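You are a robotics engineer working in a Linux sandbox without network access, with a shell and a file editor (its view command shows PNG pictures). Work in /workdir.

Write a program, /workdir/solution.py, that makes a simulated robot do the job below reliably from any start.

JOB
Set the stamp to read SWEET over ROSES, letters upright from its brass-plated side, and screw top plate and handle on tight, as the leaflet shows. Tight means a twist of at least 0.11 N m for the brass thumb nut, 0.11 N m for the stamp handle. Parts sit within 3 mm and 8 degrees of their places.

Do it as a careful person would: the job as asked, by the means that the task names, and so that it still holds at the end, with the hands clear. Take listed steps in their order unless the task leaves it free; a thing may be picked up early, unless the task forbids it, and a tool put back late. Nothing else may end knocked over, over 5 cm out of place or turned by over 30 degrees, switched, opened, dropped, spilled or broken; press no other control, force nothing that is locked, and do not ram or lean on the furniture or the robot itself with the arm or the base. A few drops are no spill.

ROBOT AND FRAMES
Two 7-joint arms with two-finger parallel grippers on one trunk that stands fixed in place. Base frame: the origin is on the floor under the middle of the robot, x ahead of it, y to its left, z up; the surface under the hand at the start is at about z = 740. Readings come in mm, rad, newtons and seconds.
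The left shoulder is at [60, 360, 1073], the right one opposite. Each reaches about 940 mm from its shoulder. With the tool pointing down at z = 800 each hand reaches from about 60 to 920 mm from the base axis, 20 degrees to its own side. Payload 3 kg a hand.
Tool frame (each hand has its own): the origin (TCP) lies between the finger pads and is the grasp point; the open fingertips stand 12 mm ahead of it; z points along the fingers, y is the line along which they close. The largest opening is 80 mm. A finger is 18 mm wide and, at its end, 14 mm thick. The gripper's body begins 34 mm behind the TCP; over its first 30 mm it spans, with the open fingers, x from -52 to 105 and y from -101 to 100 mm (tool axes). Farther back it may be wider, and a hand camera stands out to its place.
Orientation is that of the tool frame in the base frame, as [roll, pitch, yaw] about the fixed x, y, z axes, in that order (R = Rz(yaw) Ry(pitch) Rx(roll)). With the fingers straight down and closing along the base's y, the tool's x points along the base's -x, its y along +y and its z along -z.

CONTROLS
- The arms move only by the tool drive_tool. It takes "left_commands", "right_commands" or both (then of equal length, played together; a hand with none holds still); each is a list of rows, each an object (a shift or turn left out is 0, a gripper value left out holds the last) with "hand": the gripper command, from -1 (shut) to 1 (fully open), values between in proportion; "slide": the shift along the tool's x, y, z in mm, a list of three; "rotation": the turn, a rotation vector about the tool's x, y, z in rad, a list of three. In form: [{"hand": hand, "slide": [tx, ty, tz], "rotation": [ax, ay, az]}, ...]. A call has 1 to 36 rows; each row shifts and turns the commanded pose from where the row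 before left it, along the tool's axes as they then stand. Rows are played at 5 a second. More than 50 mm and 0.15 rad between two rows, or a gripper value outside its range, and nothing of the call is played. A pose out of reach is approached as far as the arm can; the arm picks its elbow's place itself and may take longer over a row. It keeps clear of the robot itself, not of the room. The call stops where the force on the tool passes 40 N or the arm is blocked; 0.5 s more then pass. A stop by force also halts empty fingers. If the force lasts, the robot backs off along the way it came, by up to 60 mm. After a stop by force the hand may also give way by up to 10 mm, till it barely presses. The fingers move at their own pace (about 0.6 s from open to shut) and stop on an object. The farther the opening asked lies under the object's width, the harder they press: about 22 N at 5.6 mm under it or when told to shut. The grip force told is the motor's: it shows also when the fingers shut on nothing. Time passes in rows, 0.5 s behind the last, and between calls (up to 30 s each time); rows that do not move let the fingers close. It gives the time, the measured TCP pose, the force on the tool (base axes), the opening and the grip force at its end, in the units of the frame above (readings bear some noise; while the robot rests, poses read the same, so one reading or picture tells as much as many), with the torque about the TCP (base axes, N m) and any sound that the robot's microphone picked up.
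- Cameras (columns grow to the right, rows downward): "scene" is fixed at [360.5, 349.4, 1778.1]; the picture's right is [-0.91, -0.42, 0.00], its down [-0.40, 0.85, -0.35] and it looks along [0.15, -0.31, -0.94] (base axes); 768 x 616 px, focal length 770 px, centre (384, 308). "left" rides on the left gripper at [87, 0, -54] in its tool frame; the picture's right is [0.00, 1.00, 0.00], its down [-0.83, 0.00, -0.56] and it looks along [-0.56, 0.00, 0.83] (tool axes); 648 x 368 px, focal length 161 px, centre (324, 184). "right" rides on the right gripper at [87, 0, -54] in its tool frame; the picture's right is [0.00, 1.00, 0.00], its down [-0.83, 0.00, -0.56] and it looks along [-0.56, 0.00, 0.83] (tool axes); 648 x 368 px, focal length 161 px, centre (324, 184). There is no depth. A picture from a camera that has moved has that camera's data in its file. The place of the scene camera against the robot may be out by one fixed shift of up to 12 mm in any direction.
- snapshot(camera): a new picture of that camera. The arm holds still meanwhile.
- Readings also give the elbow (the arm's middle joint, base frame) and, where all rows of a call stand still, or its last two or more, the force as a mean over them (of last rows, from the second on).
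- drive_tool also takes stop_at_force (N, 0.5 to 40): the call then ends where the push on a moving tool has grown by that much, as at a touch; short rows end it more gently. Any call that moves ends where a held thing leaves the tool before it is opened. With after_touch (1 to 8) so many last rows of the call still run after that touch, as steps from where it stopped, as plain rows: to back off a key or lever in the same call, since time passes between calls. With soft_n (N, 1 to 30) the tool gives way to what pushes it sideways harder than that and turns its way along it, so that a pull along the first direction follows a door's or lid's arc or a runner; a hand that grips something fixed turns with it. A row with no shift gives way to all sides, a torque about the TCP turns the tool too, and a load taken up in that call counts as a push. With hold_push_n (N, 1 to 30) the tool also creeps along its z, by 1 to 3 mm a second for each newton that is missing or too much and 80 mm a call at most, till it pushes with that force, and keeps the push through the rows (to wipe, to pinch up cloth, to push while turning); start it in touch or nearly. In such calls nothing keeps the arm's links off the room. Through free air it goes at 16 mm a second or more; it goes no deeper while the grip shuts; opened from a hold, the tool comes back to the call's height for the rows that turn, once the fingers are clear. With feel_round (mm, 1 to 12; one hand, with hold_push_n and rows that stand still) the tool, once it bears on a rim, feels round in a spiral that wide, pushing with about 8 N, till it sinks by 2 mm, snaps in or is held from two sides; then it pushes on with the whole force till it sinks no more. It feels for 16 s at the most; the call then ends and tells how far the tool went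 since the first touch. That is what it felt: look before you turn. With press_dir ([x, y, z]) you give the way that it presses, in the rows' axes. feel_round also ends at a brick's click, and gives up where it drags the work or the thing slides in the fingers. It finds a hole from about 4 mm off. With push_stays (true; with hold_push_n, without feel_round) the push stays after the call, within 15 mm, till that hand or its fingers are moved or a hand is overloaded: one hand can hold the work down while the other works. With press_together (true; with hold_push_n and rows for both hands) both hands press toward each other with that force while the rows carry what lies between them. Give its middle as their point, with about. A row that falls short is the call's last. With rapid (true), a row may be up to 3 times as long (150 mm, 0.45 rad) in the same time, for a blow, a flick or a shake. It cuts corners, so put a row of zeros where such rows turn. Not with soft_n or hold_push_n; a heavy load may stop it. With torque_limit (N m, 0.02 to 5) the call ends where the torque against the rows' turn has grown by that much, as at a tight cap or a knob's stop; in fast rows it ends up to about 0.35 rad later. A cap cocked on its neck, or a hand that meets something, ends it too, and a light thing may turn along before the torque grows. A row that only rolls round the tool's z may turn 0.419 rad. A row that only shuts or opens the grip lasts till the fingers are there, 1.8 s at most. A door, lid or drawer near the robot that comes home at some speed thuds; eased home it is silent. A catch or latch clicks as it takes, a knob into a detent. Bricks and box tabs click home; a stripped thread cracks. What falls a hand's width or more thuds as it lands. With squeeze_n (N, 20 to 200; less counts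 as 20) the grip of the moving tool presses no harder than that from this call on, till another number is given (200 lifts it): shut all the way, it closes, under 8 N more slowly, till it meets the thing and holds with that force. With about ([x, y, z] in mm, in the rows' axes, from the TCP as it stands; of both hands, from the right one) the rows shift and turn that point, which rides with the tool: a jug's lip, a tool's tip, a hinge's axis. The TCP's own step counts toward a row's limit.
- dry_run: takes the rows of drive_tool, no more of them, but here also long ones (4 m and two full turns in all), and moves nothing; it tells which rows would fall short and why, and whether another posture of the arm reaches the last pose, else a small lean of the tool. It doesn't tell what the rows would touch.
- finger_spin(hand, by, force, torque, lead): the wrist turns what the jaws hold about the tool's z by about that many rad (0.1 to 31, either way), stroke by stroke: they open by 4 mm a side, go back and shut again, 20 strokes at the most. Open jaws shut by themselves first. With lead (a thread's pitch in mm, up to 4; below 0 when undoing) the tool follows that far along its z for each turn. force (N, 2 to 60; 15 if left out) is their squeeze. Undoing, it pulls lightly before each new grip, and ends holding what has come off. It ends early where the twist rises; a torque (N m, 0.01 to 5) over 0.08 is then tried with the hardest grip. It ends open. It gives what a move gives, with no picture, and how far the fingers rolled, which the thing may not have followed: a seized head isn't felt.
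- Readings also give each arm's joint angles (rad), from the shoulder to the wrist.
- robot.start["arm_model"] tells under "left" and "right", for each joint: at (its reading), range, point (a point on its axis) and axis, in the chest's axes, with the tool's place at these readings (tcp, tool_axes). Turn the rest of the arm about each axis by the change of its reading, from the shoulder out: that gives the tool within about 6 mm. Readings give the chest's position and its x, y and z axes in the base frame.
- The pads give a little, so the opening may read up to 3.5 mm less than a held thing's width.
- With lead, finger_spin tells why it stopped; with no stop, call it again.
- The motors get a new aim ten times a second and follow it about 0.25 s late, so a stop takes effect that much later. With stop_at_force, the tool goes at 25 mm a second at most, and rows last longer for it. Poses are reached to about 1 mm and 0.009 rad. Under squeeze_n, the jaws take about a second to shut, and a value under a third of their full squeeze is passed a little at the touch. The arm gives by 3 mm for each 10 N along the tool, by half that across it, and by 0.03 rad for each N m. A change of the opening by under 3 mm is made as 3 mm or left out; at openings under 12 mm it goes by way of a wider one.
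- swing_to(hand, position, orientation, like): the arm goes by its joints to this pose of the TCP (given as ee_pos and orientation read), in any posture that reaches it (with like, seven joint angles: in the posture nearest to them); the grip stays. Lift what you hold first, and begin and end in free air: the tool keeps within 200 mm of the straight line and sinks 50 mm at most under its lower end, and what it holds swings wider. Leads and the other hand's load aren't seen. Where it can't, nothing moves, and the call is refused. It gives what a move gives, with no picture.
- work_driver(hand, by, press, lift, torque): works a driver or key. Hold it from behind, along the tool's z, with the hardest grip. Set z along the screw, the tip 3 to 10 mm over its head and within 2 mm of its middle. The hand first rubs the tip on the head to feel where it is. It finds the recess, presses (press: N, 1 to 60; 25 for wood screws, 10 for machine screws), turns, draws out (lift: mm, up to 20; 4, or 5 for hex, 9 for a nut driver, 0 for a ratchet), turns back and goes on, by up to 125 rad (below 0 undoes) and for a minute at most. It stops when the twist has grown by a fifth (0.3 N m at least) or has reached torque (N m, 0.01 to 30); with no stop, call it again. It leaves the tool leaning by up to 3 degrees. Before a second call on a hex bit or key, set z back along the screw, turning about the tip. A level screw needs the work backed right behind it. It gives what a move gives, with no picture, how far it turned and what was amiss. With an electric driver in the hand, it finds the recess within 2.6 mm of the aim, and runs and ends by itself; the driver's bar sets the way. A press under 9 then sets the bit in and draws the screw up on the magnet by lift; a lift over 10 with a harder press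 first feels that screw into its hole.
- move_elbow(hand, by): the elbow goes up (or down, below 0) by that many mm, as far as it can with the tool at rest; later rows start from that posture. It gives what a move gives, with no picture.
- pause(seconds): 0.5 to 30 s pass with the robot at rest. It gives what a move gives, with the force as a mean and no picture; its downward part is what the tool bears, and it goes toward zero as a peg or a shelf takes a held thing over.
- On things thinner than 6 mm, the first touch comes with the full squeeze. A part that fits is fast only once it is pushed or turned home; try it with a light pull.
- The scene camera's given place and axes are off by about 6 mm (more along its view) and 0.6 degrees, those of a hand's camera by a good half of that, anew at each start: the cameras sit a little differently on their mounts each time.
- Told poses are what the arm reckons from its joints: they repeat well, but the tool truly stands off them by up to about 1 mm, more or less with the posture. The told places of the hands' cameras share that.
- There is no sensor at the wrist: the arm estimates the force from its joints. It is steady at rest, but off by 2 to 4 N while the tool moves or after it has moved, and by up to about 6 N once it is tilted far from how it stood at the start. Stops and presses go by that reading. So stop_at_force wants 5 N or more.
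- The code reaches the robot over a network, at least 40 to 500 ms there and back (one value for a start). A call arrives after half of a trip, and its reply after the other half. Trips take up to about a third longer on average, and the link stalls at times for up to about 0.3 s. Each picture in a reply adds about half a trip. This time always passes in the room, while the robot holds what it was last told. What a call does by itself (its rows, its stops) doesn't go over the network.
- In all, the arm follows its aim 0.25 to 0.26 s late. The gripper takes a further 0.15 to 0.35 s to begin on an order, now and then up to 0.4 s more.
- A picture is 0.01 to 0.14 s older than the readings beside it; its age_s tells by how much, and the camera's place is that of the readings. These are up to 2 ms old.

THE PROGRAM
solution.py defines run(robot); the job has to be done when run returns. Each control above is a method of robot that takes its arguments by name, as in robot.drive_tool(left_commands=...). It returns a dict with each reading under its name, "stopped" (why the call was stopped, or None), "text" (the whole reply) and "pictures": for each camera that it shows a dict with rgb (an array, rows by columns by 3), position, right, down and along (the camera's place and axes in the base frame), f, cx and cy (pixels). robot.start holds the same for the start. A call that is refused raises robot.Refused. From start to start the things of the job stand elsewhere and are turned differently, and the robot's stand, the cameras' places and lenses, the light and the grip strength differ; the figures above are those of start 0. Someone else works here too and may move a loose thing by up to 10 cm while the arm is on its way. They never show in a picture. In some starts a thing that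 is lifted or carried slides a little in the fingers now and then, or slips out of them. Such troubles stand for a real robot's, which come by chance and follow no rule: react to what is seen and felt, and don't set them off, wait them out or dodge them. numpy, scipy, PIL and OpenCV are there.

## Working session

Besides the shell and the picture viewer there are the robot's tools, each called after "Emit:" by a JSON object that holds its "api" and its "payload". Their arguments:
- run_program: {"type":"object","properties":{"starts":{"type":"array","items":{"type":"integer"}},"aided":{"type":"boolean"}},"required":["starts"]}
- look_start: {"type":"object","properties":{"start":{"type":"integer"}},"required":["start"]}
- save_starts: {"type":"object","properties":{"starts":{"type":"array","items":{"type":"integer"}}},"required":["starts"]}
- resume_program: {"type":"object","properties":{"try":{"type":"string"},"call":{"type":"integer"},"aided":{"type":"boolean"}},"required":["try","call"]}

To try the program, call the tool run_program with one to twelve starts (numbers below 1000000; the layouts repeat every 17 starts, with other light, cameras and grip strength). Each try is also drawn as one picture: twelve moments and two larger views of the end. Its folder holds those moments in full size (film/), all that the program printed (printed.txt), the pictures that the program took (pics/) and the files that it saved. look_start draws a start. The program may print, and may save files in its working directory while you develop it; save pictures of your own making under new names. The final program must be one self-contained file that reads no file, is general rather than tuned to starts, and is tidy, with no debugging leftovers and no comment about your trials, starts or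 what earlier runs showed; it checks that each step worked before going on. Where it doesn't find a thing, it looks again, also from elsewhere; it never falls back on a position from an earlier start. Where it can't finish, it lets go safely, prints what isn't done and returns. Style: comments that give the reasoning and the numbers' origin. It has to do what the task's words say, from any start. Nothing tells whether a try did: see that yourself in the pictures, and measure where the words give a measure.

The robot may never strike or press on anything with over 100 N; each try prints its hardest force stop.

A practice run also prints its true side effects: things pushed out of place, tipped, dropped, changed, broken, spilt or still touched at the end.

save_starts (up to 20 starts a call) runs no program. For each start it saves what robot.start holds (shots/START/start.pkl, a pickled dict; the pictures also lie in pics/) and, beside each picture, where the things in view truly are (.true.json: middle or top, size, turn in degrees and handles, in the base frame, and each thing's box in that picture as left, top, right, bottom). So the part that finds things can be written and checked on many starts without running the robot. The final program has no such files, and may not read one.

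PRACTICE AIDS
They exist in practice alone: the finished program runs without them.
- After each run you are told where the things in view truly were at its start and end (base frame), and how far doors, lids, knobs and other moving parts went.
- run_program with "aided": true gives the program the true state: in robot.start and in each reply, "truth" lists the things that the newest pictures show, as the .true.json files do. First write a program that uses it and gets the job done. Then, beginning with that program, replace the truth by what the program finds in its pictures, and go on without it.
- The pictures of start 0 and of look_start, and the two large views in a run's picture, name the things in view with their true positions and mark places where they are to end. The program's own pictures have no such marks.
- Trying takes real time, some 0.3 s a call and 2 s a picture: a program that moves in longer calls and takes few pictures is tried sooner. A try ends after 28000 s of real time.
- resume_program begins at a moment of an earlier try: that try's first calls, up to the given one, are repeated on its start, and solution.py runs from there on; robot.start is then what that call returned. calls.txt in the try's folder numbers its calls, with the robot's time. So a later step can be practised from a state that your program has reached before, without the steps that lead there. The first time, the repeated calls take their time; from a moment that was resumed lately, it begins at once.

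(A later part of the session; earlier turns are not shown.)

```bash
cd /workdir && cat src/d_parts.py
```

```text
# --------------------------------------------------------------------------------------
# The loose parts. A part's frame lies at the middle of its foot, with z along its axis;
# a block's x is the reading direction, the plate's x its width.
# --------------------------------------------------------------------------------------
WOOD, BRASS, RED, DULL = range(4)       # a nut's foot is dull: it mirrors the ground


def lathe(*profile):
    """Points on a convex turned body, from (height, radius) pairs."""
    angles = np.linspace(0, 2 * np.pi, 20, endpoint=False)
    return np.array([(r * np.cos(a), r * np.sin(a), z) for z, r in profile for a in angles])


@dataclass
class Kind:
    name: str
    pieces: list            # convex pieces, each as (points, colour)
    boxes: list             # for keeping clear of it
    height: float
    width: float            # where the fingers take it
    waist: float            # the height of that place
    grip_depth: float       # how far the fingertips reach down from its top when it stands
    rests: list             # how it can lie on a level surface: (tilt, height of its middle)


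LETTER = Kind("block", [(box.corners(), colour) for box, colour in zip(BLOCK, (WOOD, WOOD, RED))],
              BLOCK, BLOCK_HEIGHT, HEAD, 23.0, 7.5, [(0, 16), (np.pi / 2, 9.5), (np.pi, 16)])
NUT = Kind("thumb nut", [(lathe((4, 8.7), (10.5, 8.7), (14, 3)), BRASS), (lathe((0, 8.7), (4, 8.7)), DULL)],
           [slab(0, 0, 17, 17, 0, 14)], 14.0, 18.0, 6.0, 11.8, [(0, 7), (np.pi / 2, 9), (np.pi, 7)])
HANDLE = Kind("handle", [(lathe((0, 9), (3, 9), (9, 6)), RED),
                         (lathe((9, 6), (14, 7), (24, 14), (35, 14), (42, 5)), RED)],
              [slab(0, 0, 17, 17, 0, 18), slab(0, 0, 26, 26, 18, 42)], 42.0, 28.0, 29.5, 21.0,
              [(0, 21), (np.pi / 2, 14), (1.38, 13)])
PLATE = Kind("top plate", [(lathe((PLATE_THICK, STUD_RADIUS), (14, STUD_RADIUS)), BRASS)],
             [slab(0, 0, PLATE_WIDTH, PLATE_LENGTH, 0, PLATE_THICK), slab(0, 0, 5, 5, 0, 14)],
             14.0, PLATE_WIDTH, 3.0, 17.0, [(0, 7)])


@dataclass
class Part:
    kind: Kind
    pose: np.ndarray
    score: float = 0.0
    letter: str = None

    @property
    def middle(self):
        return carry(self.pose, UP * self.kind.height / 2)

    @property
    def tilt(self):
        return np.arccos(np.clip(self.pose[2, 2], -1, 1))

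    def boxes(self):
        return [box.moved(self.pose) for box in self.kind.boxes]


def resting(kind, middle, yaw, tilt):
    """A part's pose, its axis tipped toward the yaw's direction."""
    return make_pose(middle, rot("z", yaw) @ rot("y", tilt)) @ make_pose(-UP * kind.height / 2)


def lowest_point(kind, pose):
    points = kind.boxes[0].corners() if kind is PLATE else np.vstack([points for points, _ in kind.pieces])
    return carry(pose, points)[:, 2].min()


def level_shifts(reach, step):
    return level_grid((0, 0, 0), reach, reach, step).reshape(-1, 3)


def nearest_views(views, point, count):
    """The views that show a level patch round a point largest."""
    around = point + np.array([(x, y, 0) for x, y in product((-9, 9), repeat=2)])
    showing = [view for view in views if view.sees(around).all()]
    return sorted(showing, key=lambda view: -(view.eye - point)[2] / np.linalg.norm(view.eye - point) ** 3)[:count]


# ---- Outlines, by colour ---------------------------------------------------------------
def hues(view):
    logs = np.log(cv2.GaussianBlur(view.rgb.astype(np.float32), (0, 0), 0.6) + 8)
    return logs[..., 0] - logs[..., 1], logs[..., 1] - logs[..., 2]


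def weigh_colours(view, kit, fitted, leaflet):
    """Give a view the evidence for wood, brass and red at each pixel, from -1 to 1.

    Ratios of the colours hardly change in the hand's shadow. "Warmth" is the mix of them
    in which the green mat and the grey board are alike; every part lies 0.2 or more above
    them. Before the pale fittings only the brass's and the red's own hues tell; before
    the red-brown holder, the blocks' wood is 0.1 to 0.25 more yellow than red.
    """
    redness, yellowness = hues(view)
    warmth = 0.62 * redness + 0.78 * yellowness
    ground = cv2.resize(warmth, None, fx=0.125, fy=0.125, interpolation=cv2.INTER_AREA)
    ground = cv2.morphologyEx(ground, cv2.MORPH_OPEN, np.ones((9, 9), np.uint8))
    warmth = warmth - cv2.resize(cv2.blur(ground, (3, 3)), warmth.shape[::-1])
    warmth += 0.25 * ((view.rgb[..., 0] > 248) & (warmth > 0.05))       # overexposure pales the wood
    halfway = np.clip(0.45 * cv2.dilate(warmth, np.ones((5, 5), np.uint8)), 0.14, 0.33)   # up a blurred edge
    warm, red, deep_red, brass = (np.clip(x / 0.1, -1, 1) for x in
                                  (warmth - halfway, redness - 0.52, redness - 0.72, yellowness - 0.8))
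    before_ground = [np.minimum(warm, np.minimum(-red, 0.6 - 0.4 * brass)),
                     np.minimum(warm, np.minimum(-deep_red, 0.55 + 0.45 * brass)),
                     np.minimum(warm, 0.3 + 0.7 * red)]
    before_fixtures = [np.minimum(0, -deep_red), np.minimum(brass, -red), deep_red]
    holder = view.outside([box.moved(kit) for box in [DECK] + POSTS], 0) == 0
    holder = ndimage.binary_erosion(holder, iterations=2) & (view.free * view.outside(fitted, 2) > 0)
    if holder.any():
        paler = (yellowness - redness)[holder]
        before_fixtures[WOOD][holder] = np.clip((paler - np.percentile(paler, 40) - 0.11) / 0.06, -1, 1)
    plain = view.outside([box.moved(kit) for box in FIXTURES] + fitted, 2)[..., None] > 0
    view.evidence = np.where(plain, np.dstack(before_ground), np.dstack(before_fixtures))
    view.evidence[..., BRASS] = ndimage.grey_closing(view.evidence[..., BRASS], 7)     # its gleam
    view.evidence *= (view.free * view.outside(leaflet, 2))[..., None]     # it pictures the parts


def draw(view, kind, pose, fine=4):
    """How much of each pixel each colour covers, in a window; and the window's corner."""
    pieces = [(carry(pose, points), colour) for points, colour in kind.pieces]
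    pieces.sort(key=lambda piece: -np.linalg.norm(piece[0].mean(0) - view.eye))
    outlines = [np.clip(view.project(points), -100, 750) for points, _ in pieces]
    corner = np.floor(np.vstack(outlines).min(0)).astype(int) - 1
    size = np.ceil(np.vstack(outlines).max(0)).astype(int) - corner + 2
    canvas = np.zeros((size[1] * fine, size[0] * fine, 3), np.uint8)
    for outline, (_, colour) in zip(outlines, pieces):
        hull = cv2.convexHull(np.round(((outline - corner + 0.5) * fine - 0.5) * 16).astype(np.int32))
        cv2.fillConvexPoly(canvas, hull, (255 * np.eye(4)[colour, :3]).tolist(), shift=4)
    weights = np.float32([1, 1, 3 if kind is LETTER else 1])        # the rubber tells the ends apart
    return cv2.resize(canvas, size, interpolation=cv2.INTER_AREA) * weights / 255, corner


def window(image, corner, size):
    """A cut-out of the image, with zeros beyond its border."""
    return cv2.warpAffine(image, np.c_[np.eye(2), -corner], size, flags=cv2.INTER_NEAREST)


def match_outline(views, kind, poses, shifts):
    """The pose and shift at which a part's outline covers the most evidence.

    Returns the part, whose score is the mean evidence in its outline, and the sum of it.
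    """
    best, colours = (None, -np.inf), {colour for _, colour in kind.pieces} - {DULL}
    for pose in poses:
        middle, total, area = carry(pose, UP * kind.height / 2), 0.0, 0.0
        for view in views:
            cover, corner = draw(view, kind, pose)
            moves = view.project(middle + shifts) - view.project(middle)
            reach = int(min(np.abs(moves).max(), 80)) + 3
            patch = window(view.evidence, corner - reach, np.array(cover.shape[1::-1]) + 2 * reach)
            sums = sum(cv2.matchTemplate(patch[..., c], cover[..., c], cv2.TM_CCORR) for c in colours)
            total += sample(sums, moves + reach, cv2.INTER_CUBIC)
            area += cover.sum()
        if total.max() > best[1]:
            best = (Part(kind, shifted(pose, shifts[total.argmax()]), total.max() / area), total.max())
    return best


def refine_outline(views, part, reach=4.0):
    """The same part with its place, and its turn about the upright, fitted more finely."""
    round_about = part.kind is not LETTER and part.tilt < 0.1
    for turns in ((-0.24, -0.12, 0, 0.12, 0.24), (-0.08, -0.04, 0, 0.04, 0.08)):
        pivot = make_pose(part.middle)
        poses = [pivot @ flat_pose(0, 0, 0, turn) @ inv(pivot) @ part.pose
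                 for turn in ((0,) if round_about else turns)]
        part, total = match_outline(views, part.kind, poses, level_shifts(reach, reach / 8))
        reach = 1.5
    return part, total


def explain(views, part):
    """Take a found part's pixels out of the evidence, so that they count for no other."""
    for view in views:
        if view.depth(part.middle) > 40:
            cover, corner = draw(view, part.kind, part.pose, 1)
            mask = window(cover.max(2), -corner, view.rgb.shape[1::-1])
            view.evidence[cv2.dilate(mask, np.ones((5, 5), np.uint8)) > 0] = 0


# ---- Letters ---------------------------------------------------------------------------
# The ink on the blocks' top faces, in cells of 1 mm: x from -7 to 7, y from 6 down to -4.
GLYPHS = """
     .....     |....        ...|   ........    |   +++++++++.  |  .......      |     .....     |
    .+. .+.    |.+#+    .   .#.|   .##+...+.   |  .+..+#+..+.  |  .+#+..++.    |   .++...++.   |
    ++   ..    | .#+   .#.  .+ |    ##.   ..   |   .  .#+  ..  |   +#+   ##    |   +#.   .#+   |
    +#.        |  ##.  +#+  +. |    ##.        |      +#+      |   +#+   ##.   |  .##     +#.  |
    .##+.      |  +#. .###  +  |    ##. .+     |      +#+      |   +#+  .#+    |  .#+     +#+  |
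     .####.    |  .#+ +.+#. +  |    ##++++     |      +#+      |   +#+..+#.    |  +#+     +#+  |
       .+#+    |   ##.+ .#++.  |    ##.  .     |      +#+      |   +#+.+#+     |  .#+     +#+  |
    .    +#    |   +##+  ###   |    ##.        |      +#+      |   +#+ .#+     |  .##     +#.  |
    +    ++    |   .##   +#+   |    ##.    +   |      +#+      |   +#+  .#+    |   +#.   .#+   |
    ++...+.    |    #+   .#.   |   .##+...++   |     .+##.     |   +#+   +#.   |    ++. .++.   |
    ......     |    ..    +.   |   .........   |     .....     |  .....   ...  |     .....     |
"""
FACE_STEP, FACE_HALF = 0.5, 9.0
LEGIBLE = 0.68          # real faces correlate by 0.72 or more, other things by 0.65 at most


def face_pattern(index):
    """A top face's brightness on the grid of level_grid."""
    ink = np.array([[" .+#".index(c) / 3 for c in row.split("|")[index]]
                    for row in GLYPHS.strip("\n").split("\n")])
    x, y, _ = np.moveaxis(level_grid((0, 0, 0), FACE_HALF, FACE_HALF, FACE_STEP), -1, 0)
    face = 1 - 0.9 * ndimage.map_coordinates(ink, [6 - y, x + 7], order=1, mode="grid-constant")
    face[(np.abs(x) < 6.8) & (np.abs(y + 7.1) < 0.7)] = 0.25        # the red underline
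    return ndimage.gaussian_filter(face, 1.0).astype(np.float32)


FACES = {letter: face_pattern(index) for index, letter in enumerate("SWETRO")}


def evenly_lit(patch, step):
    """Divide by the brightness between the strokes: the hand's shadow often lies on a face."""
    size = 2 * round(2 / step) + 1      # no stroke is 4 mm wide
    paper = cv2.morphologyEx(cv2.GaussianBlur(patch, (0, 0), 0.5 / step), cv2.MORPH_CLOSE, np.ones((size, size), np.uint8))
    return patch / np.maximum(paper, 8)


def inked(view):
    """Brightness without the red channel, in which the underline doesn't show."""
    return view.rgb[..., 1:].mean(2, np.float32)


def match_face(views, poses, reach, letters=tuple(FACES)):
    """The block whose top face correlates best with the pictures, shifted by up to reach."""
    grid = level_grid((0, 0, BLOCK_HEIGHT), FACE_HALF + reach, FACE_HALF + reach, FACE_STEP)
    images = [inked(view) for view in views]
    best = None
    for pose in poses:
        patches = [evenly_lit(sample(image, view.project(carry(pose, grid))), FACE_STEP)
                   for view, image in zip(views, images)]
        for letter in letters:
            score = np.mean([cv2.matchTemplate(patch, FACES[letter], cv2.TM_CCOEFF_NORMED)
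                             for patch in patches], 0)
            if best is None or score.max() > best[0]:
                best = (score.max(), score, pose, letter)
    _, score, pose, letter = best
    fine = cv2.resize(score, None, fx=5, fy=5, interpolation=cv2.INTER_CUBIC)
    peak = np.array(np.unravel_index(fine.argmax(), fine.shape)) - (len(fine) - 1) / 2
    return Part(LETTER, pose @ flat_pose(*(peak * FACE_STEP / 5), 0, 0), float(fine.max()), letter)


def turned(pose, turns):
    return [pose @ flat_pose(0, 0, 0, turn) for turn in turns]


def read_block(views, pose, reach, turns):
    """An upright block near a pose, with its letter."""
    part = match_face(views, turned(pose, turns), reach)
    return match_face(views, turned(part.pose, np.linspace(-0.12, 0.12, 9)), 1.5)


# ---- Which way up a nut is ---------------------------------------------------------------
def turn_by_hollow(views, nut, rests):
    """A nut's outline is much the same in any position, but its threaded hollow shows as
    a dark spot in a brighter ring. Gives the nut in the one of these rests that fits such
    a spot; if there is none, as it was."""
    ring = lathe((0, 5.8))
    images = [np.log(view.rgb[..., :2].mean(2, np.float32) + 4) for view in views]
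    shifts, level = level_shifts(4, 0.8), lowest_point(NUT, nut.pose)
    best = (0.6, nut)       # a dome's mirrorings reach 0.45
    for tilt, height in rests:
        for yaw in np.radians(np.arange(0, 360, 15)) if np.sin(tilt) > 0.1 else [0.0]:
            pose, total, weights = resting(NUT, (*nut.middle[:2], level + height), yaw, tilt), 0 * shifts[:, 0], 0.3
            for view, image in zip(views, images):
                way = pose[:3, 3] - view.eye
                weight = max(0.0, unit(way) @ pose[:3, 2] - 0.25) * 170 ** 2 / (way @ way)
                around = sample(image, view.project(shifts[:, None] + carry(pose, ring)))
                total += weight * (np.percentile(around, 20, axis=1) - sample(image, view.project(shifts + pose[:3, 3])))
                weights += weight
            if total.max() / weights > best[0]:
                best = (total.max() / weights, Part(NUT, shifted(pose, shifts[total.argmax()]), nut.score))
    return best[1]


# ---- Searching -------------------------------------------------------------------------
def shelf_grid(shelf, height, step):
    """Points at a height over a box's top, and a little beyond its edges."""
    middle, half = (shelf.low + shelf.high) / 2, (shelf.high - shelf.low) / 2 + 16
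    return carry(shelf.pose, level_grid((*middle[:2], shelf.high[2] + height), *half[:2], step))


def support_levels(shelves, point):
    """The heights of the surfaces that a part near this point may rest on."""
    tops = [shelf.top(point + level_shifts(12, 12)).max() for shelf in shelves]
    return np.unique(np.round([top for top in tops if top > 0], 1))


def mosaic(views, grid, values):
    """What the pictures show at a grid's points, by values(view, pixels), the nearer ones
    counting for more. It fades to zero where there are only distant ones."""
    total, weights = np.zeros((2,) + grid.shape[:-1], np.float32)
    for view in views:
        weight = view.sees(grid) * (200 / np.linalg.norm(grid - view.eye, axis=-1)) ** 3
        total += weight * values(view, view.project(grid))
        weights += weight
    return total / (weights + 0.15)


def peaks(scores, points, least, apart):
    """The best points, one after the other. The caller may lower scores meanwhile."""
    while scores.max() > least:
        index = np.unravel_index(scores.argmax(), scores.shape)
        scores[np.linalg.norm((points - points[index])[..., :2], axis=-1) < apart] = -1
        yield points[index]


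def face_likeness(views, grid):
    """How well each point of a 1 mm grid correlates with any top face, turned any way."""
    ink = mosaic(views, grid, lambda view, pixels: evenly_lit(sample(inked(view), pixels), 1.0) - 1)
    disc = (np.linalg.norm(level_grid((0, 0, 0), FACE_HALF, FACE_HALF, 1.0), axis=-1) < 9.3).astype(np.float32)
    best = np.zeros_like(ink)
    for face, degrees in product(FACES.values(), range(0, 360, 15)):
        pattern = ndimage.rotate(face, degrees, reshape=False, order=1, mode="nearest")[::2, ::2]
        pattern = (pattern - pattern[disc > 0].mean()) * disc
        best = np.maximum(best, cv2.filter2D(ink, -1, pattern / np.linalg.norm(pattern)))
    spread = cv2.filter2D(ink ** 2, -1, disc) - cv2.filter2D(ink, -1, disc) ** 2 / disc.sum()
    return best / np.sqrt(np.maximum(spread, 0) + 0.3)      # grain alone is to count for little


def find_upright_blocks(views, shelves):
    """The blocks whose faces can be read, whatever their colour and their ground."""
    grids = [shelf_grid(shelf, BLOCK_HEIGHT, 1.0) for shelf in shelves]
    scores = np.concatenate([face_likeness(views, grid).ravel() for grid in grids])
    blocks = []
    for spot in peaks(scores, np.vstack([grid.reshape(-1, 3) for grid in grids]), LEGIBLE, 12):
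        near = nearest_views(views, spot, 3)
        readings = [read_block(near, flat_pose(*spot[:2], level, 0), 4, np.radians(np.arange(0, 360, 15)))
                    for level in support_levels(shelves, spot) if len(near) > 1]
        block = max(readings, key=lambda block: block.score, default=None)
        if block and block.score > LEGIBLE:
            blocks.append(block)
    return blocks


def identify(views, shelves, spot):
    """The part whose outline best explains the pictures near a spot, or None."""
    near = nearest_views(views, spot, 5)
    if len(near) < 2:
        return None
    shifts, options = level_shifts(14, 1.4), []
    for kind in (LETTER, NUT, HANDLE):
        colour = kind.pieces[0][1]
        if np.mean([sample(view.evidence[..., colour], view.project(spot + shifts)) > 0.5 for view in near]) < 0.02:
            continue
        for (tilt, height), level in product(kind.rests[:1 if kind is NUT else None], support_levels(shelves, spot)):
            span = 2 * np.pi if np.sin(tilt) > 0.1 else np.pi / 2 if kind is LETTER else 0.1
            poses = [resting(kind, (*spot[:2], level + height), yaw, tilt) for yaw in np.arange(0, span, 0.4)]
            options.append(match_outline(near[:3], kind, poses, shifts))
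    options = [refine_outline(near, part) for part, _ in sorted(options, key=lambda option: -option[1])[:3]]
    part, _ = max(options, key=lambda option: option[1], default=(None, 0))
    if part is None or part.score < 0.33:
        return None
    return turn_by_hollow(nearest_views(views, spot, 8), part, NUT.rests[1:]) if part.kind is NUT else part


def find_parts(views, shelves):
    """All blocks, nuts and handles that rest on these boxes."""
    parts = find_upright_blocks(views, shelves)
    for part in parts:
        explain(views, part)
    grids = [shelf_grid(shelf, 8, 3.0) for shelf in shelves]
    promise = np.concatenate([ndimage.gaussian_filter(promise_at(views, grid), 1.5).ravel() for grid in grids])
    points = np.vstack([grid.reshape(-1, 3) for grid in grids])
    for spot in peaks(promise, points, 0.05, 15):
        part = identify(views, shelves, spot)
        if part:
            parts.append(part)
            explain(views, part)
            promise[np.min([box.distance(points) for box in part.boxes()], 0) < 10] = -1
    return parts


def promise_at(views, grid):
    """How far the pictures agree that something of a part's colours is at each point."""
    return mosaic(views, grid, lambda view, pixels: sample(view.evidence.max(2), pixels))


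# ---- The clear plate -------------------------------------------------------------------
PLATE_EDGES = rim(0, 0, PLATE_THICK, PLATE_WIDTH, PLATE_LENGTH, True)


def colour_logs(view):
    return np.log(cv2.GaussianBlur(view.rgb.astype(np.float32), (0, 0), 0.8) + 8)


def plate_sights(views, pose):
    """Its edges are faint, and paler or darker by the light: any change of colour counts."""
    for view in views:
        yield view, colour_logs(view), 0.012, PLATE_EDGES[view.sees(carry(pose, PLATE_EDGES[:, 0]))]


def laid_down(kit, pose):
    """The plate's pose at this place and turn, come to rest on whatever fixtures are there."""
    flat = flat_pose(*pose[:2, 3], kit[2, 3], yaw_of(pose))
    under = level_grid((0, 0, 1), PLATE_WIDTH / 2, PLATE_LENGTH / 2, 1.9).reshape(-1, 3)
    floor = np.max([box.top(carry(inv(kit) @ flat, under)) for box in [BOARD, CRADLE] + RACKS + RESTS], 0).clip(0)
    # Its middle sinks as low as it can while no point is under the floor.
    slope_x, slope_y, z = optimize.linprog((0, 0, 1), -under, -floor, bounds=(None, None)).x
    return flat @ small_pose([0, 0, z, np.arctan(slope_y), -np.arctan(slope_x), 0])


def fit_plate(views, kit, pose):
    """The plate lying near a pose; its score is the share of its edges that show."""
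    for reaches in ((5, 4, 3), (3, 2, 1.5)):
        pose = laid_down(kit, pose)
        x, share = fit_edges(lambda x: pose @ flat_pose(x[0], x[1], 0, x[2]), (3, 3, 0.06),
                             lambda p: plate_sights(views, p), reaches)
        pose = pose @ flat_pose(x[0], x[1], 0, x[2])
    return Part(PLATE, laid_down(kit, pose), share)


def outline_contrast(views, images, pose):
    """The mean colour step across the plate's sides, each taken as a whole."""
    steps = [0.0]
    for (view, image), out in product(zip(views, images), np.unique(PLATE_EDGES[:, 2], axis=0)):
        side = PLATE_EDGES[(PLATE_EDGES[:, 2] == out).all(1), 0]
        side = side[view.sees(carry(pose, side))]
        if len(side) > 8:
            inner, outer = (sample(image, view.project(carry(pose, side + k * out))) for k in (-3, 3))
            steps.append(min(np.linalg.norm(np.median(inner - outer, 0)), 0.1))
    return np.mean(steps)


def find_plate(views, kit, centre, half_x, half_y):
    """The plate in an area of the kit's frame, by its stud amid its outline; or None."""
    local = np.array([level_grid((*centre[:2], z), half_x, half_y, 2.0) for z in (10, 15, 19, 23, 27)])
    grids = carry(kit, local)
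    promise = np.where(CRADLE.distance(local * (1, 1, 0)) > 15, promise_at(views, grids), -1)
    found = []
    for _ in range(6):
        spot = grids[np.unravel_index(promise.argmax(), promise.shape)]
        promise[np.linalg.norm((grids - spot)[..., :2], axis=-1) < 12] = -1
        near = nearest_views(views, spot, 5)
        if len(near) >= 2:
            heights = [flat_pose(*(spot + UP * (z - 10)), 0) for z in range(-6, 7, 2)]
            stud = match_outline(near, PLATE, heights, level_shifts(4, 0.5))[0]
            images = [colour_logs(view) for view in near]
            guess = max(turned(stud.pose, np.radians(np.arange(0, 180, 3))),
                        key=lambda pose: outline_contrast(near, images, pose))
            plate = fit_plate(near, kit, guess)
            if np.linalg.norm(plate.middle - stud.middle) < 5 and plate.score > 0.45:
                found.append(plate)
    return max(found, key=lambda plate: plate.score, default=None)


# ---- A close look ----------------------------------------------------------------------
CRADLE_EDGES = rim(0, 0, RACK_TOP, *(2 * CRADLE.high[:2]), True, 2.5)
KIT_EDGES = np.vstack([RACK_EDGES, CRADLE_EDGES[(np.abs(CRADLE_EDGES[:, 0, :2]) > (24, 64)).all(1)]]
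                      + [rim(REST_X, side * 33, REST_TOP, 36, 10, True) for side in (1, -1)])


def unhidden(view, pose, edges, screens):
    points = carry(pose, edges[:, 0])
    short = points + 4 * unit(view.eye - points)        # so that no box hides its own edges
    hidden = np.any([box.crossing(view.eye, short, 1.0) < 1 for box in screens], 0)
    return edges[view.sees(points) & ~hidden]


def sight_kit(view, kit, screens):
    """The kit's frame from its pale fittings in one picture, or None if they don't show.

    The camera looks aslant, so a millimetre of error in its told height would shift all
    that it sees by as much. That height is put right here.
    """
    edges = unhidden(view, kit, KIT_EDGES, screens)
    edges = edges[np.linalg.norm(carry(kit, edges[:, 0]) - view.eye, axis=1) < 270]

    def fit(spread, reaches):
        return fit_edges(lambda x: kit @ flat_pose(*x), spread, lambda _: [(view, red_of(view), 4.0, edges)], reaches)

    x, share = fit((2, 2, 1.0, 0.01), (3, 2, 1.5))
    far, far_share = fit((6, 6, 1.0, 0.03), (8, 5, 3, 2, 1.5))      # the board slides easily
    if far_share > share + 0.1:
        x, share = far, far_share
    if share < 0.35:
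        return None
    trust = 4.0 if share * len(edges) > 80 else 0.6     # few edges hardly tell height from place
    view.correct(make_pose(UP * np.clip(-x[2], -trust, trust)))
    return kit @ flat_pose(x[0], x[1], 0, x[3])


def sight_holder(view, kit, filled, screens):
    """The holder's frame from its pockets and letters: it has 1 mm of play on the board."""
    edges = np.vstack([rim(x, y, POST_TOP, HEAD, HEAD, True, 4) if k < filled
                       else rim(x, y, DECK_TOP, POCKET, POCKET, False) for k, (x, y) in enumerate(POCKETS)])
    x, _ = fit_edges(lambda x: kit @ flat_pose(x[0], x[1], 0, x[2]), (0.7, 0.7, 0.005),
                     lambda pose: [(view, red_of(view), 2.0, unhidden(view, pose, edges, screens))], (2.5, 1.5))
    return kit @ flat_pose(x[0], x[1], 0, x[2])


def steepness(eye, part):
    """The sine of the angle at which a camera looks down on a part's top."""
    return unit(eye - part.middle - UP * part.kind.height / 2)[2]


def recognise(views, kit, part):
    """The part as the last of these close pictures shows it, or None if it is no longer
    near its place. The others help to tell which way up a nut is."""
    view = views[-1]
    if part.kind is PLATE:
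        plate = fit_plate([view], kit, part.pose)
        return plate if plate.score > 0.6 else None
    if part.kind is LETTER:
        foot = flat_pose(*part.middle[:2], lowest_point(LETTER, part.pose), 0)
        block = read_block([view], foot, 8, np.radians(np.arange(0, 360, 15)))
        if block.score > (LEGIBLE if part.tilt < 0.1 else 0.82):    # a lying block shows letters too
            return block
        if part.tilt < 0.1 and steepness(view.eye, part) > 0.6:     # its face would have shown
            return None
    found, _ = refine_outline([view], part, 8)
    found.letter = part.letter
    if part.kind is NUT:
        if part.tilt > 2:       # then its hollow is in full view
            found.pose = resting(NUT, found.middle, 0, 0)
        found = turn_by_hollow(views, found, NUT.rests[1 if len(views) > 1 else 2:])
    return found if found.score > 0.4 else None


# ---- The surroundings ------------------------------------------------------------------
LEAFLET_WIDTH, LEAFLET_HEIGHT, LEAFLET_LEAN = 420.0, 310.0, 0.46        # on its card stand


def find_surroundings(views, kit):
    """The leaflet, as a list of boxes, and points on whatever else lies on the mat.

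    A place on the table is taken if it looks green in none of the pictures.
    """
    step = 4.0
    local = level_grid((0, 0, 0), 420, 640, step)
    grid, board = carry(kit, local), carry(kit, level_grid((-55, 0, BOARD_TOP), 120, 290, 10))
    seen, green = np.zeros((2,) + grid.shape[:2])
    for view in views:
        redness = hues(view)[0]
        grey = np.percentile(sample(redness, view.project(board[view.sees(board)])), 30)
        shown = view.sees(grid) & (np.linalg.norm(grid - view.eye, axis=-1) < 450)
        seen += shown
        green += shown & (sample(redness, view.project(grid)) < grey - 0.14)
    known = (seen > 1) & (BOARD.distance(local + UP) > 6)
    taken = known & (green <= 0.2 * seen)
    patch, matches = level_grid((0, 0, 0), 260, 260, step), []
    foot = Box((0, -LEAFLET_WIDTH / 2, -99), (100, LEAFLET_WIDTH / 2, 99))
    for yaw in np.radians(np.arange(-30, 30.1, 1.0)):
        turned_patch = patch @ rot("z", yaw)
        gap = foot.distance(turned_patch)
        pattern = np.where(np.abs(gap) < 14, -np.sign(gap), 0) * (turned_patch[..., 0] < 80)
        score = cv2.filter2D(known * (2.0 * taken - 1), -1, pattern / np.abs(pattern).sum())
        score[local[..., 0] < BOARD.high[0]] = 0
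        x, y, _ = local[np.unravel_index(score.argmax(), score.shape)]
        matches.append((score.max(), kit @ flat_pose(x, y, 0, yaw)))
    score, pose = max(matches, key=lambda match: match[0])
    half = LEAFLET_WIDTH / 2
    leaflet = [Box((-4, -half, 0), (150, half, LEAFLET_HEIGHT), pose @ make_pose(axes=rot("y", LEAFLET_LEAN))),
               Box((0, -half, 0), (220, half, 2), pose)] if score > 0.5 else []
    if leaflet:
        taken &= Box((-8, -half - 8, -1), (400, half + 8, 1), pose).distance(grid) > 0
    # What is left and wider than any part, such as a cloth, is taken for a heap.
    taken = ndimage.binary_dilation(ndimage.distance_transform_edt(taken) * step > 24, iterations=10, mask=taken)
    heights = np.minimum(10 + 1.0 * step * ndimage.distance_transform_edt(taken), 55)
    return leaflet, (grid + heights[..., None] * UP)[taken]
```

```bash
cd /workdir && cat src/e_arm.py src/f_plan.py
```

```text
# --------------------------------------------------------------------------------------
# The arms
# --------------------------------------------------------------------------------------
class Arm:
    """One arm with its gripper and camera. Both arms share the latest readings."""

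    def __init__(self, robot, name, readings):
        self.robot, self.name, self.readings = robot, name, readings
        self.side = 1 if name == "left" else -1
        self.mount = np.zeros(6)        # how its camera sits off the told place
        self.zero = None                # by how much it tells its height too high
        self.grip = None                # how it holds a part, while it does
        self.failures = []              # tool poses at which a grip went wrong
        model = robot.start["arm_model"][name]
        joints = np.array(model["point"])
        self.shoulder = joints[0] + robot.start["chest position"]
        self.upper = np.linalg.norm(joints[3] - joints[0])
        self.fore = np.linalg.norm(joints[4] - joints[3])
        self.fore_bend = np.arccos(abs(unit(joints[4] - joints[3]) @ model["axis"][4]))
        to_tool = (model["tcp"] - joints[5]) @ np.array(model["tool_axes"]).T
        self.hand_length, self.hand_offset = abs(to_tool[2]), np.hypot(*to_tool[:2])
        self.roll_range = model["range"][6]

    @property
    def tool(self):
        return make_pose(self.levelled(self.readings[self.name + "_ee_pos"]),
                         rot("xyz", self.readings[self.name + "_orientation"]))

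    @property
    def opening(self):
        return self.readings[self.name + "_width"]

    @property
    def joints(self):
        return self.readings[self.name + "_joint angles"]

    @property
    def elbow(self):
        return self.readings[self.name + "_elbow"][2]

    @property
    def flipped(self):
        """Whether its first joint has swung round. It then stands off its readings in
        another way than when it was calibrated, by some millimetres."""
        return abs(self.joints[0]) > 1.6

    def levelled(self, position):
        return position - UP * (self.zero or 0.0)

    def heading(self, position):
        return np.arctan2(*(position - self.shoulder)[1::-1])

    def unwound(self, tool):
        """The tool's yaw, counted so that the wrist need not pass its end stops."""
        here = np.allclose(tool, self.tool)
        roll = self.joints[6] if here else np.mean(self.roll_range)
        middle = self.heading(tool[:3, 3]) + self.side * roll
        return middle + wrap(tool_angles(tool)[0] - middle)

    def strain(self, tool):
        """How awkward a pose is for the arm with its elbow up; infinite if out of reach."""
        position, along = tool[:3, 3], tool[:3, 2]
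        forearm = np.append((position - self.shoulder)[:2], 0.0)
        for _ in range(4):      # the wrist sits off the tool's axis, toward the forearm
            offset = unit(forearm - (forearm @ along) * along)
            to_wrist = position - self.hand_length * along - self.hand_offset * offset - self.shoulder
            span = np.linalg.norm(to_wrist)
            at_wrist = np.arccos(np.clip((span ** 2 + self.fore ** 2 - self.upper ** 2)
                                         / (2 * span * self.fore), -1, 1))
            pitch = np.arcsin(to_wrist[2] / span) - at_wrist - self.fore_bend
            level = unit(to_wrist * (1, 1, 0))
            forearm = level * np.cos(pitch) + UP * np.sin(pitch)
            bend = np.arccos(np.clip(forearm @ along, -1, 1))
            if bend < 0.2 and 250 < span < 0.8 * (self.upper + self.fore):
                return 1.2      # a straight wrist: the arm gets there by swinging its elbow out
        twist = np.arccos(np.clip(unit(np.cross(forearm, along)) @ np.cross(UP, level), -1, 1))
        roll = self.side * np.arctan2(-offset @ tool[:3, 1], -offset @ tool[:3, 0])
        roll = abs(wrap(roll - np.mean(self.roll_range))) - np.ptp(self.roll_range) / 2
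        slack = self.upper + self.fore - span
        # Keep off the stretched or folded elbow and the wrist's end stops.
        if slack < 8 or span < 250 or twist > 2.0 or roll > -0.15:
            return np.inf
        return 10 / slack + 0.1 / bend + 0.3 * twist ** 2 - 0.1 / roll

    def grudge(self, tool):
        """An extra cost for a grip like those that have failed, so that another is tried."""
        return 1.5 * sum(np.linalg.norm((tool - failed)[:3, 3]) < 15 and np.abs(tool - failed)[:3, :3].max() < 0.1
                         for failed in self.failures)

    def between(self, start, goal, step, turn=0.14):
        """Poses along the straight line to goal, the wrist turning the way that it can."""
        a, b = (np.r_[pose[:3, 3], self.unwound(pose), tool_angles(pose)[1]] for pose in (start, goal))
        count = int(max(np.linalg.norm((b - a)[:3]) / step, np.linalg.norm((b - a)[3:]) / turn)) + 1
        return [tool_pose(c[:3], *c[3:]) for c in np.linspace(a, b, count + 1)[1:-1]] + [goal]

    def call(self, control, **arguments):
        try:
            reply = getattr(self.robot, control)(**arguments)
        except self.robot.Refused as refusal:
            raise Mishap(f"the {self.name} arm refused: {refusal}") from refusal
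        self.readings.update(reply)
        if self.grip and abs(self.opening - self.grip.width) > 3.5:
            kind, self.grip = self.grip.kind, None
            raise Mishap(f"the {kind.name} slipped out of the fingers")
        return reply

    def play(self, poses, opening=None, **options):
        """Drive through the poses; returns why the arm stopped short, or None."""
        while poses:
            rows, last = [], self.tool
            for pose in poses[:36]:
                step, last = inv(last) @ pose, pose
                rows.append({"slide": step[:3, 3].tolist(),
                             "rotation": Rotation.from_matrix(step[:3, :3]).as_rotvec().tolist()})
            if opening is not None:
                rows[0]["hand"] = opening / 40 - 1
            stopped = self.call("drive_tool", **{self.name + "_commands": rows}, **options)["stopped"]
            if stopped:
                return stopped
            poses = poses[36:]
            if poses:           # go on from where the arm really got
                poses = self.between(self.tool, poses[0], 45) + poses[1:]
        return None

    def move(self, *goals, step=40.0, opening=None):
        """Move through free air along straight lines, more gently with a part."""
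        step = min(step, 25.0) if self.grip else step
        for attempt in range(2):
            poses, last = [], self.tool
            for goal in goals:
                poses, last = poses + self.between(last, goal, step), goal
            stopped = self.play(poses, opening)
            if stopped:
                raise Mishap(f"the {self.name} arm was stopped: {stopped}")
            miss = inv(goals[-1]) @ self.tool
            if np.linalg.norm(miss[:3, 3]) < 4 and Rotation.from_matrix(miss[:3, :3]).magnitude() < 0.04:
                return
            goals = goals[-1:]
        raise Mishap(f"the {self.name} arm fell short")

    def retreat(self, rest):
        """Get out of any posture: up and back without turning, then by the joints."""
        for position in (self.tool[:3, 3] + 60 * UP, rest[:3, 3]):
            start = self.tool
            count = int(np.linalg.norm(position - start[:3, 3]) / 30) + 2
            self.play([make_pose(point, start[:3, :3]) for point in np.linspace(start[:3, 3], position, count)[1:]])
        self.swing(rest)

    def swing(self, goal):
        """Go by the joints, into the plain posture with the elbow up."""
        heading = self.heading(goal[:3, 3])
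        like = [-self.side * heading, 0.25, 0.0, 2.1, 0.0, 0.8, self.side * (self.unwound(goal) - heading)]
        self.call("swing_to", hand=self.name, position=(goal[:3, 3] + UP * (self.zero or 0.0)).tolist(), like=like,
                  orientation=Rotation.from_matrix(goal[:3, :3]).as_euler("xyz").tolist())

    def feel(self, goal, step=1.5, force=6.0):
        """Creep down toward goal; returns whether something was touched on the way."""
        stopped = self.play(self.between(self.tool, goal, step), stop_at_force=force)
        return stopped is not None or (self.tool - goal)[2, 3] > 2.5      # the stop comes late

    def settle(self, goal, tolerance=0.3, tries=3):
        """The joints stick by about half a millimetre: nudge until the error is small."""
        for _ in range(tries):
            if np.linalg.norm((self.tool - goal)[:2, 3]) < tolerance:
                break
            self.play([goal])

    def set_opening(self, opening):
        return self.play([self.tool], opening)

    def let_go(self, opening):
        self.grip = None
        self.set_opening(opening)

    def spin(self, angle, pitch, twist, opening):
        """Turn what is between the fingers and let go; returns whether the twist was reached."""
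        self.grip, elbow = None, self.elbow
        stopped = self.call("finger_spin", hand=self.name, by=angle, lead=pitch, torque=twist)["stopped"]
        self.set_opening(opening)       # a spin that is cut short leaves the fingers shut
        if self.elbow < elbow - 30:     # the strokes let the elbow sink till the wrist has no room
            self.call("move_elbow", hand=self.name, by=elbow - self.elbow)
        return stopped is not None and "torque asked" in stopped

    def look(self):
        picture = self.robot.snapshot(camera=self.name)["pictures"][self.name]
        picture = dict(picture, position=self.levelled(picture["position"]))
        return View(picture, self.tool, self.opening, self.mount)



# --------------------------------------------------------------------------------------
# Planning
# --------------------------------------------------------------------------------------
TRAVEL = 102.0          # the TCP's height over the table on its way: a held block clears the studs
PAD_POINT = 6.0         # the pads' middle of contact, ahead of the TCP
ALL_ROUND = np.radians(np.arange(0, 360, 30))
QUARTERS = ALL_ROUND[::3]


@lru_cache(maxsize=None)
def hand_points(opening):
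    return np.vstack([box.surface(float(np.clip(-box.high[2] / 7, 3, 14))) for box in hand_boxes(opening)])


class Relief:
    """All that stands on the table as a height map, to keep the hand clear of it.

    Whatever is clear of a height map can be reached from straight above.
    """
    STEP, CORNER, CELLS = 2.0, np.array([150.0, -800.0]), (520, 800)
    MARGINS = ((2, np.inf), (4, 2.0), (8, 0.6), (16, 0.15))     # room in mm, and the cost of less

    def __init__(self, table, boxes, heaps):
        self.heights = np.full(self.CELLS, table, np.float32)
        for box in boxes:
            low, high = (self.cell(bound) for bound in (box.corners().min(0), box.corners().max(0)))
            xs, ys = np.mgrid[low[0]:high[0] + 1, low[1]:high[1] + 1]
            ground = np.dstack([np.dstack([xs, ys]) * self.STEP + self.CORNER, 0 * xs])
            self.heights[xs, ys] = np.maximum(self.heights[xs, ys], box.top(ground))
        self.grown = [self.widened(self.heights, room) for room, _ in self.MARGINS]
        self.soft = np.zeros(self.CELLS, np.float32)
        self.soft[self.cell(heaps)] = heaps[:, 2]
        self.soft = self.widened(self.soft, 4)

    def cell(self, points):
        index = np.rint((np.asarray(points)[..., :2] - self.CORNER) / self.STEP).astype(int)
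        return tuple(np.clip(index[..., k], 0, self.CELLS[k] - 1) for k in (0, 1))

    def widened(self, heights, radius):
        size = 2 * int(radius / self.STEP) + 1
        return cv2.dilate(heights, cv2.getStructuringElement(cv2.MORPH_ELLIPSE, (size, size)))

    def cramp(self, points):
        """What it costs to have the hand's points here; infinite if they would hit."""
        cell, z = self.cell(points), points[:, 2]
        cost = max(0.0, (self.soft[cell] - z).max()) / 12       # a cloth may be brushed
        for grown, (_, price) in zip(self.grown, self.MARGINS):
            if (grown[cell] + 1.0 > z).any():
                return cost + price
        return cost

    def open_places(self, arms):
        """Level places with the most room round them, that both arms reach well."""
        rough = (self.widened(self.heights, 24) + self.widened(-self.heights, 24) > 1) | (self.soft > 0)
        room = ndimage.distance_transform_edt((self.heights < self.heights.min() + BOARD_TOP + 2)
                                              & (self.soft == 0)) * self.STEP
        places = level_grid((520, 0, 0), 140, 280, 20).reshape(-1, 3)
        places[:, 2] = self.heights[self.cell(places)]
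        far = np.max([np.linalg.norm((places - arm.shoulder)[:, :2], axis=1) for arm in arms], 0)
        worth = np.minimum(room[self.cell(places)], 110) - np.abs(places[:, 0] - 460) / 10
        worth[rough[self.cell(places)] | (far > 730)] = 0
        chosen = []
        while worth.max() > 40 and len(chosen) < 12:
            chosen.append(places[worth.argmax()])
            worth[np.linalg.norm(places - chosen[-1], axis=1) < 70] = 0
        return chosen


@dataclass
class Grip:
    kind: Kind
    tool: np.ndarray        # the tool's pose at the part
    hold: np.ndarray        # the part's pose in the tool once the fingers have squared it
    width: float
    opening: float
    cost: float


@dataclass
class Plan:
    arm: Arm
    grip: Grip
    release: np.ndarray     # the tool's pose where it lets go
    cost: float


def grip_pose(point, tips, yaw, lean):
    """The tool with its pads' middle over a point and its fingertips' lowest corner at tips."""
    tool = tool_pose(point, yaw, lean)
    tool = shifted(tool, -PAD_POINT * tool[:3, 2])
    return at_height(tool, tips + 12 * np.cos(lean) + 9 * abs(np.sin(lean)))


def purchases(part, for_seating):
    """Where the pads can take a part, as (point, height of the tips, yaw, width, cost)."""
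    kind, pose = part.kind, part.pose
    bottom = lowest_point(kind, pose)
    if kind is PLATE:       # by its long edges, at or near the middle
        for y, (rise, cost), turn in product((0, -10, 10, -25, 25), ((-3, 0), (1.5, 0.5), (3, 2)), QUARTERS[1::2]):
            point = carry(pose, (0, y, 3))
            yield point, point[2] - 3 - 29 * abs(pose[2, 0]) + rise, yaw_of(pose) + turn, kind.width, cost + abs(y) / 20
    elif np.sin(part.tilt) > 0.5:       # lying: low down, across the axis if there is room, else end to end
        rises = ((2, 0), (4.5, 0.4)) if kind is NUT else ((2, 0), (6, 0.4), (11, 1.2))
        ways = [(kind.waist + off, turn, kind.width, abs(off) / 5) for off in (0, 5, -5) for turn in QUARTERS[::2]]
        ways += [(kind.height / 2, turn, kind.height, 1.0) for turn in QUARTERS[1::2]]
        for (along, turn, width, cost), (rise, extra) in product(ways, rises):
            point = carry(pose, UP * along)
            yield point, max(bottom + rise, point[2] - 11), np.arctan2(*pose[1::-1, 2]) + turn, width, cost + extra
    else:
        depth, width = kind.grip_depth, kind.width
        if kind is LETTER:
            depth, width = (15, STEM) if part.tilt > 2 else (depth if for_seating else 13, HEAD)
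        for turn in QUARTERS if kind is LETTER else ALL_ROUND:
            yield part.middle, bottom + kind.height - depth, yaw_of(pose) + turn, width, 0.0


def grips(part, for_seating):
    """The ways to take a part, whether or not the arm can: for its seat, or to shift it."""
    kind, pose = part.kind, part.pose
    leans = (0, -0.12, 0.12, -0.24, 0.24, -0.4, 0.4, -0.52, 0.52, -0.62, 0.7, 0.85, 0.93, 1.02)
    if for_seating:         # what is screwed must be on the tool's axis
        leans = leans[:5] if kind is LETTER else (0,)
    # Shutting fingers square a standing block that is turned by up to 25 degrees.
    skews = (0, -0.2, 0.2, -0.4, 0.4) if kind is LETTER and np.sin(part.tilt) < 0.5 else (0,)
    for (point, tips, yaw, width, cost), skew, lean in product(purchases(part, for_seating), skews, leans):
        if kind is PLATE:
            lean += np.arcsin(pose[:3, 2] @ (np.cos(yaw), np.sin(yaw), 0))
        hold = inv(grip_pose(point, tips, yaw, lean)) @ pose
        for gap, extra in ((9, 0.0), (5, 0.7)):     # on each side of the part
            yield Grip(kind, grip_pose(point, tips, yaw + skew, lean), hold, width, width + 2 * gap,
                       cost + extra + 3 * abs(skew) + (3 if for_seating else 0.5) * abs(lean))


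def effort(arm, relief, tool, opening):
    """The cost of coming down to a pose from the travelling height."""
    cost = arm.strain(tool)
    if cost < np.inf:
        cost += relief.cramp(carry(tool, hand_points(opening)))
    if cost < np.inf:
        cost += 0.3 * arm.strain(at_height(tool, TABLE_Z + TRAVEL))
    return cost


def cheapest(arms, relief, options, best_release):
    """The best plan over arms and grips; best_release(arm, grip) gives (cost, pose)."""
    best = Plan(None, None, None, np.inf)
    for grip, arm in product(sorted(options, key=lambda grip: grip.cost), arms):
        if grip.cost >= best.cost:
            break
        cost = grip.cost + arm.grudge(grip.tool) + effort(arm, relief, grip.tool, grip.opening)
        if cost < best.cost:
            cost += relief.cramp(carry(grip.tool, hand_points(grip.width))) / 2
        if cost < best.cost:
            more, release = best_release(arm, grip)
            if cost + more < best.cost:
                best = Plan(arm, grip, release, cost + more)
    return best


def plan_seating(arms, relief, part, seat):
    """How to bring a part to its seat in one grip."""
    unread = part.kind is LETTER and part.letter is None
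    if unread or part.tilt > 0.3 or (part.kind is PLATE and abs(part.pose[2, 0]) > 0.04):
        return Plan(None, None, None, np.inf)
    turns = {LETTER.name: [0], PLATE.name: [0, np.pi]}.get(part.kind.name, ALL_ROUND)

    def best_release(arm, grip):
        options = []
        for pose in turned(seat, turns):
            tool = pose @ inv(grip.hold)
            # The fingers themselves come down to the neighbours; the rest must have room.
            options.append((effort(arm, relief, shifted(tool, 24 * UP), grip.width) + arm.strain(tool), tool))
        return min(options, key=lambda option: option[0])

    return cheapest(arms, relief, grips(part, True), best_release)


def plan_shifting(arms, relief, part, kit):
    """How to set a part down at an open place, if possible more upright."""
    kind, known = part.kind, {}
    if kind is PLATE:       # only its rests leave room for the fingertips under its edges
        places, yaws = [carry(kit, (REST_X, 0, REST_TOP))], yaw_of(kit) + QUARTERS[1::2]
    else:
        places, yaws = relief.open_places(arms), ALL_ROUND

    def set_down(arm, grip, lean):
        options = [(np.inf, None)]
        for place, yaw in product(places, yaws):
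            tool = tool_pose(place, yaw, lean)
            pose = tool @ grip.hold
            shift = place - (*carry(pose, UP * kind.height / 2)[:2], lowest_point(kind, pose))
            tool = shifted(tool, shift)
            # What is left lying is best stood up from the end that points to the shoulder.
            askew = np.hypot(*pose[:2, 2]) - pose[:2, 2] @ unit((arm.shoulder - place)[:2])
            options.append((effort(arm, relief, shifted(tool, UP), grip.opening) + askew, tool))
        return min(options, key=lambda option: option[0])

    def best_release(arm, grip):
        lean, axis = tool_angles(grip.tool)[1], grip.hold[:3, 2]
        if part.tilt > 2:           # upside down: lay it on its side first
            leans = [(lean + way * turn, 0.0) for way in (1, -1) for turn in (1.5, 1.3)]
        elif abs(axis[1]) > 0.7:    # held end to end, it can only be laid down again
            leans = [(lean, 6.0)]
        elif part.tilt > 0.5:       # stand it up; it rights itself from the last few degrees
            upright = np.arctan2(axis[0], -axis[2])
            leans = [(upright - np.sign(upright) * short, 5 * short) for short in (0, 0.07, 0.14)]
            leans += [(lean, 6.0)] + [(upright - np.sign(upright) * 0.5, 1.0)] * (kind is NUT)
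        else:
            leans = [(lean, 0.0)]
        options = [(np.inf, None)]
        for lean, extra in leans:
            key = (arm.name, round(lean, 2), grip.opening, *np.round(grip.hold[:3, 2:], 1).ravel())
            if -0.8 < lean < 1.2:
                if key not in known:
                    known[key] = set_down(arm, grip, lean)
                options.append((known[key][0] + extra, known[key][1]))
        return min(options, key=lambda option: option[0])

    return cheapest(arms, relief, grips(part, False), best_release)


def route(arm, relief, start, goal, points):
    """Waypoints to the goal on which these points of the tool's frame keep clear."""
    detours = [(0, 0, 0), (0, 0, 50), (-50, 0, 0), (-30, 50, 0), (-30, -50, 0), (-110, 0, 0),
               (-110, 70, 0), (-110, -70, 0), (-220, 0, 50)]
    options = []
    for out, back in sorted(product(detours, detours), key=lambda pair: np.abs(pair).sum()):
        goals = [shifted(start, out)] * any(out) + [shifted(goal, back)] * any(back) + [goal]
        poses = [pose for a, b in zip([start] + goals, goals) for pose in arm.between(a, b, 20)]
        costs = [relief.cramp(carry(pose, points)) + min(arm.strain(pose), 20) / 2 for pose in poses]
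        options.append((max(costs) + np.abs([out, back]).sum() / 200, goals))
        if max(costs) < max(costs[0], costs[-1]) + 0.7:     # hardly worse than its ends
            break
    cost, goals = min(options, key=lambda option: option[0])
    if cost == np.inf:
        raise Mishap(f"the {arm.name} arm has no clear way")
    return goals
```

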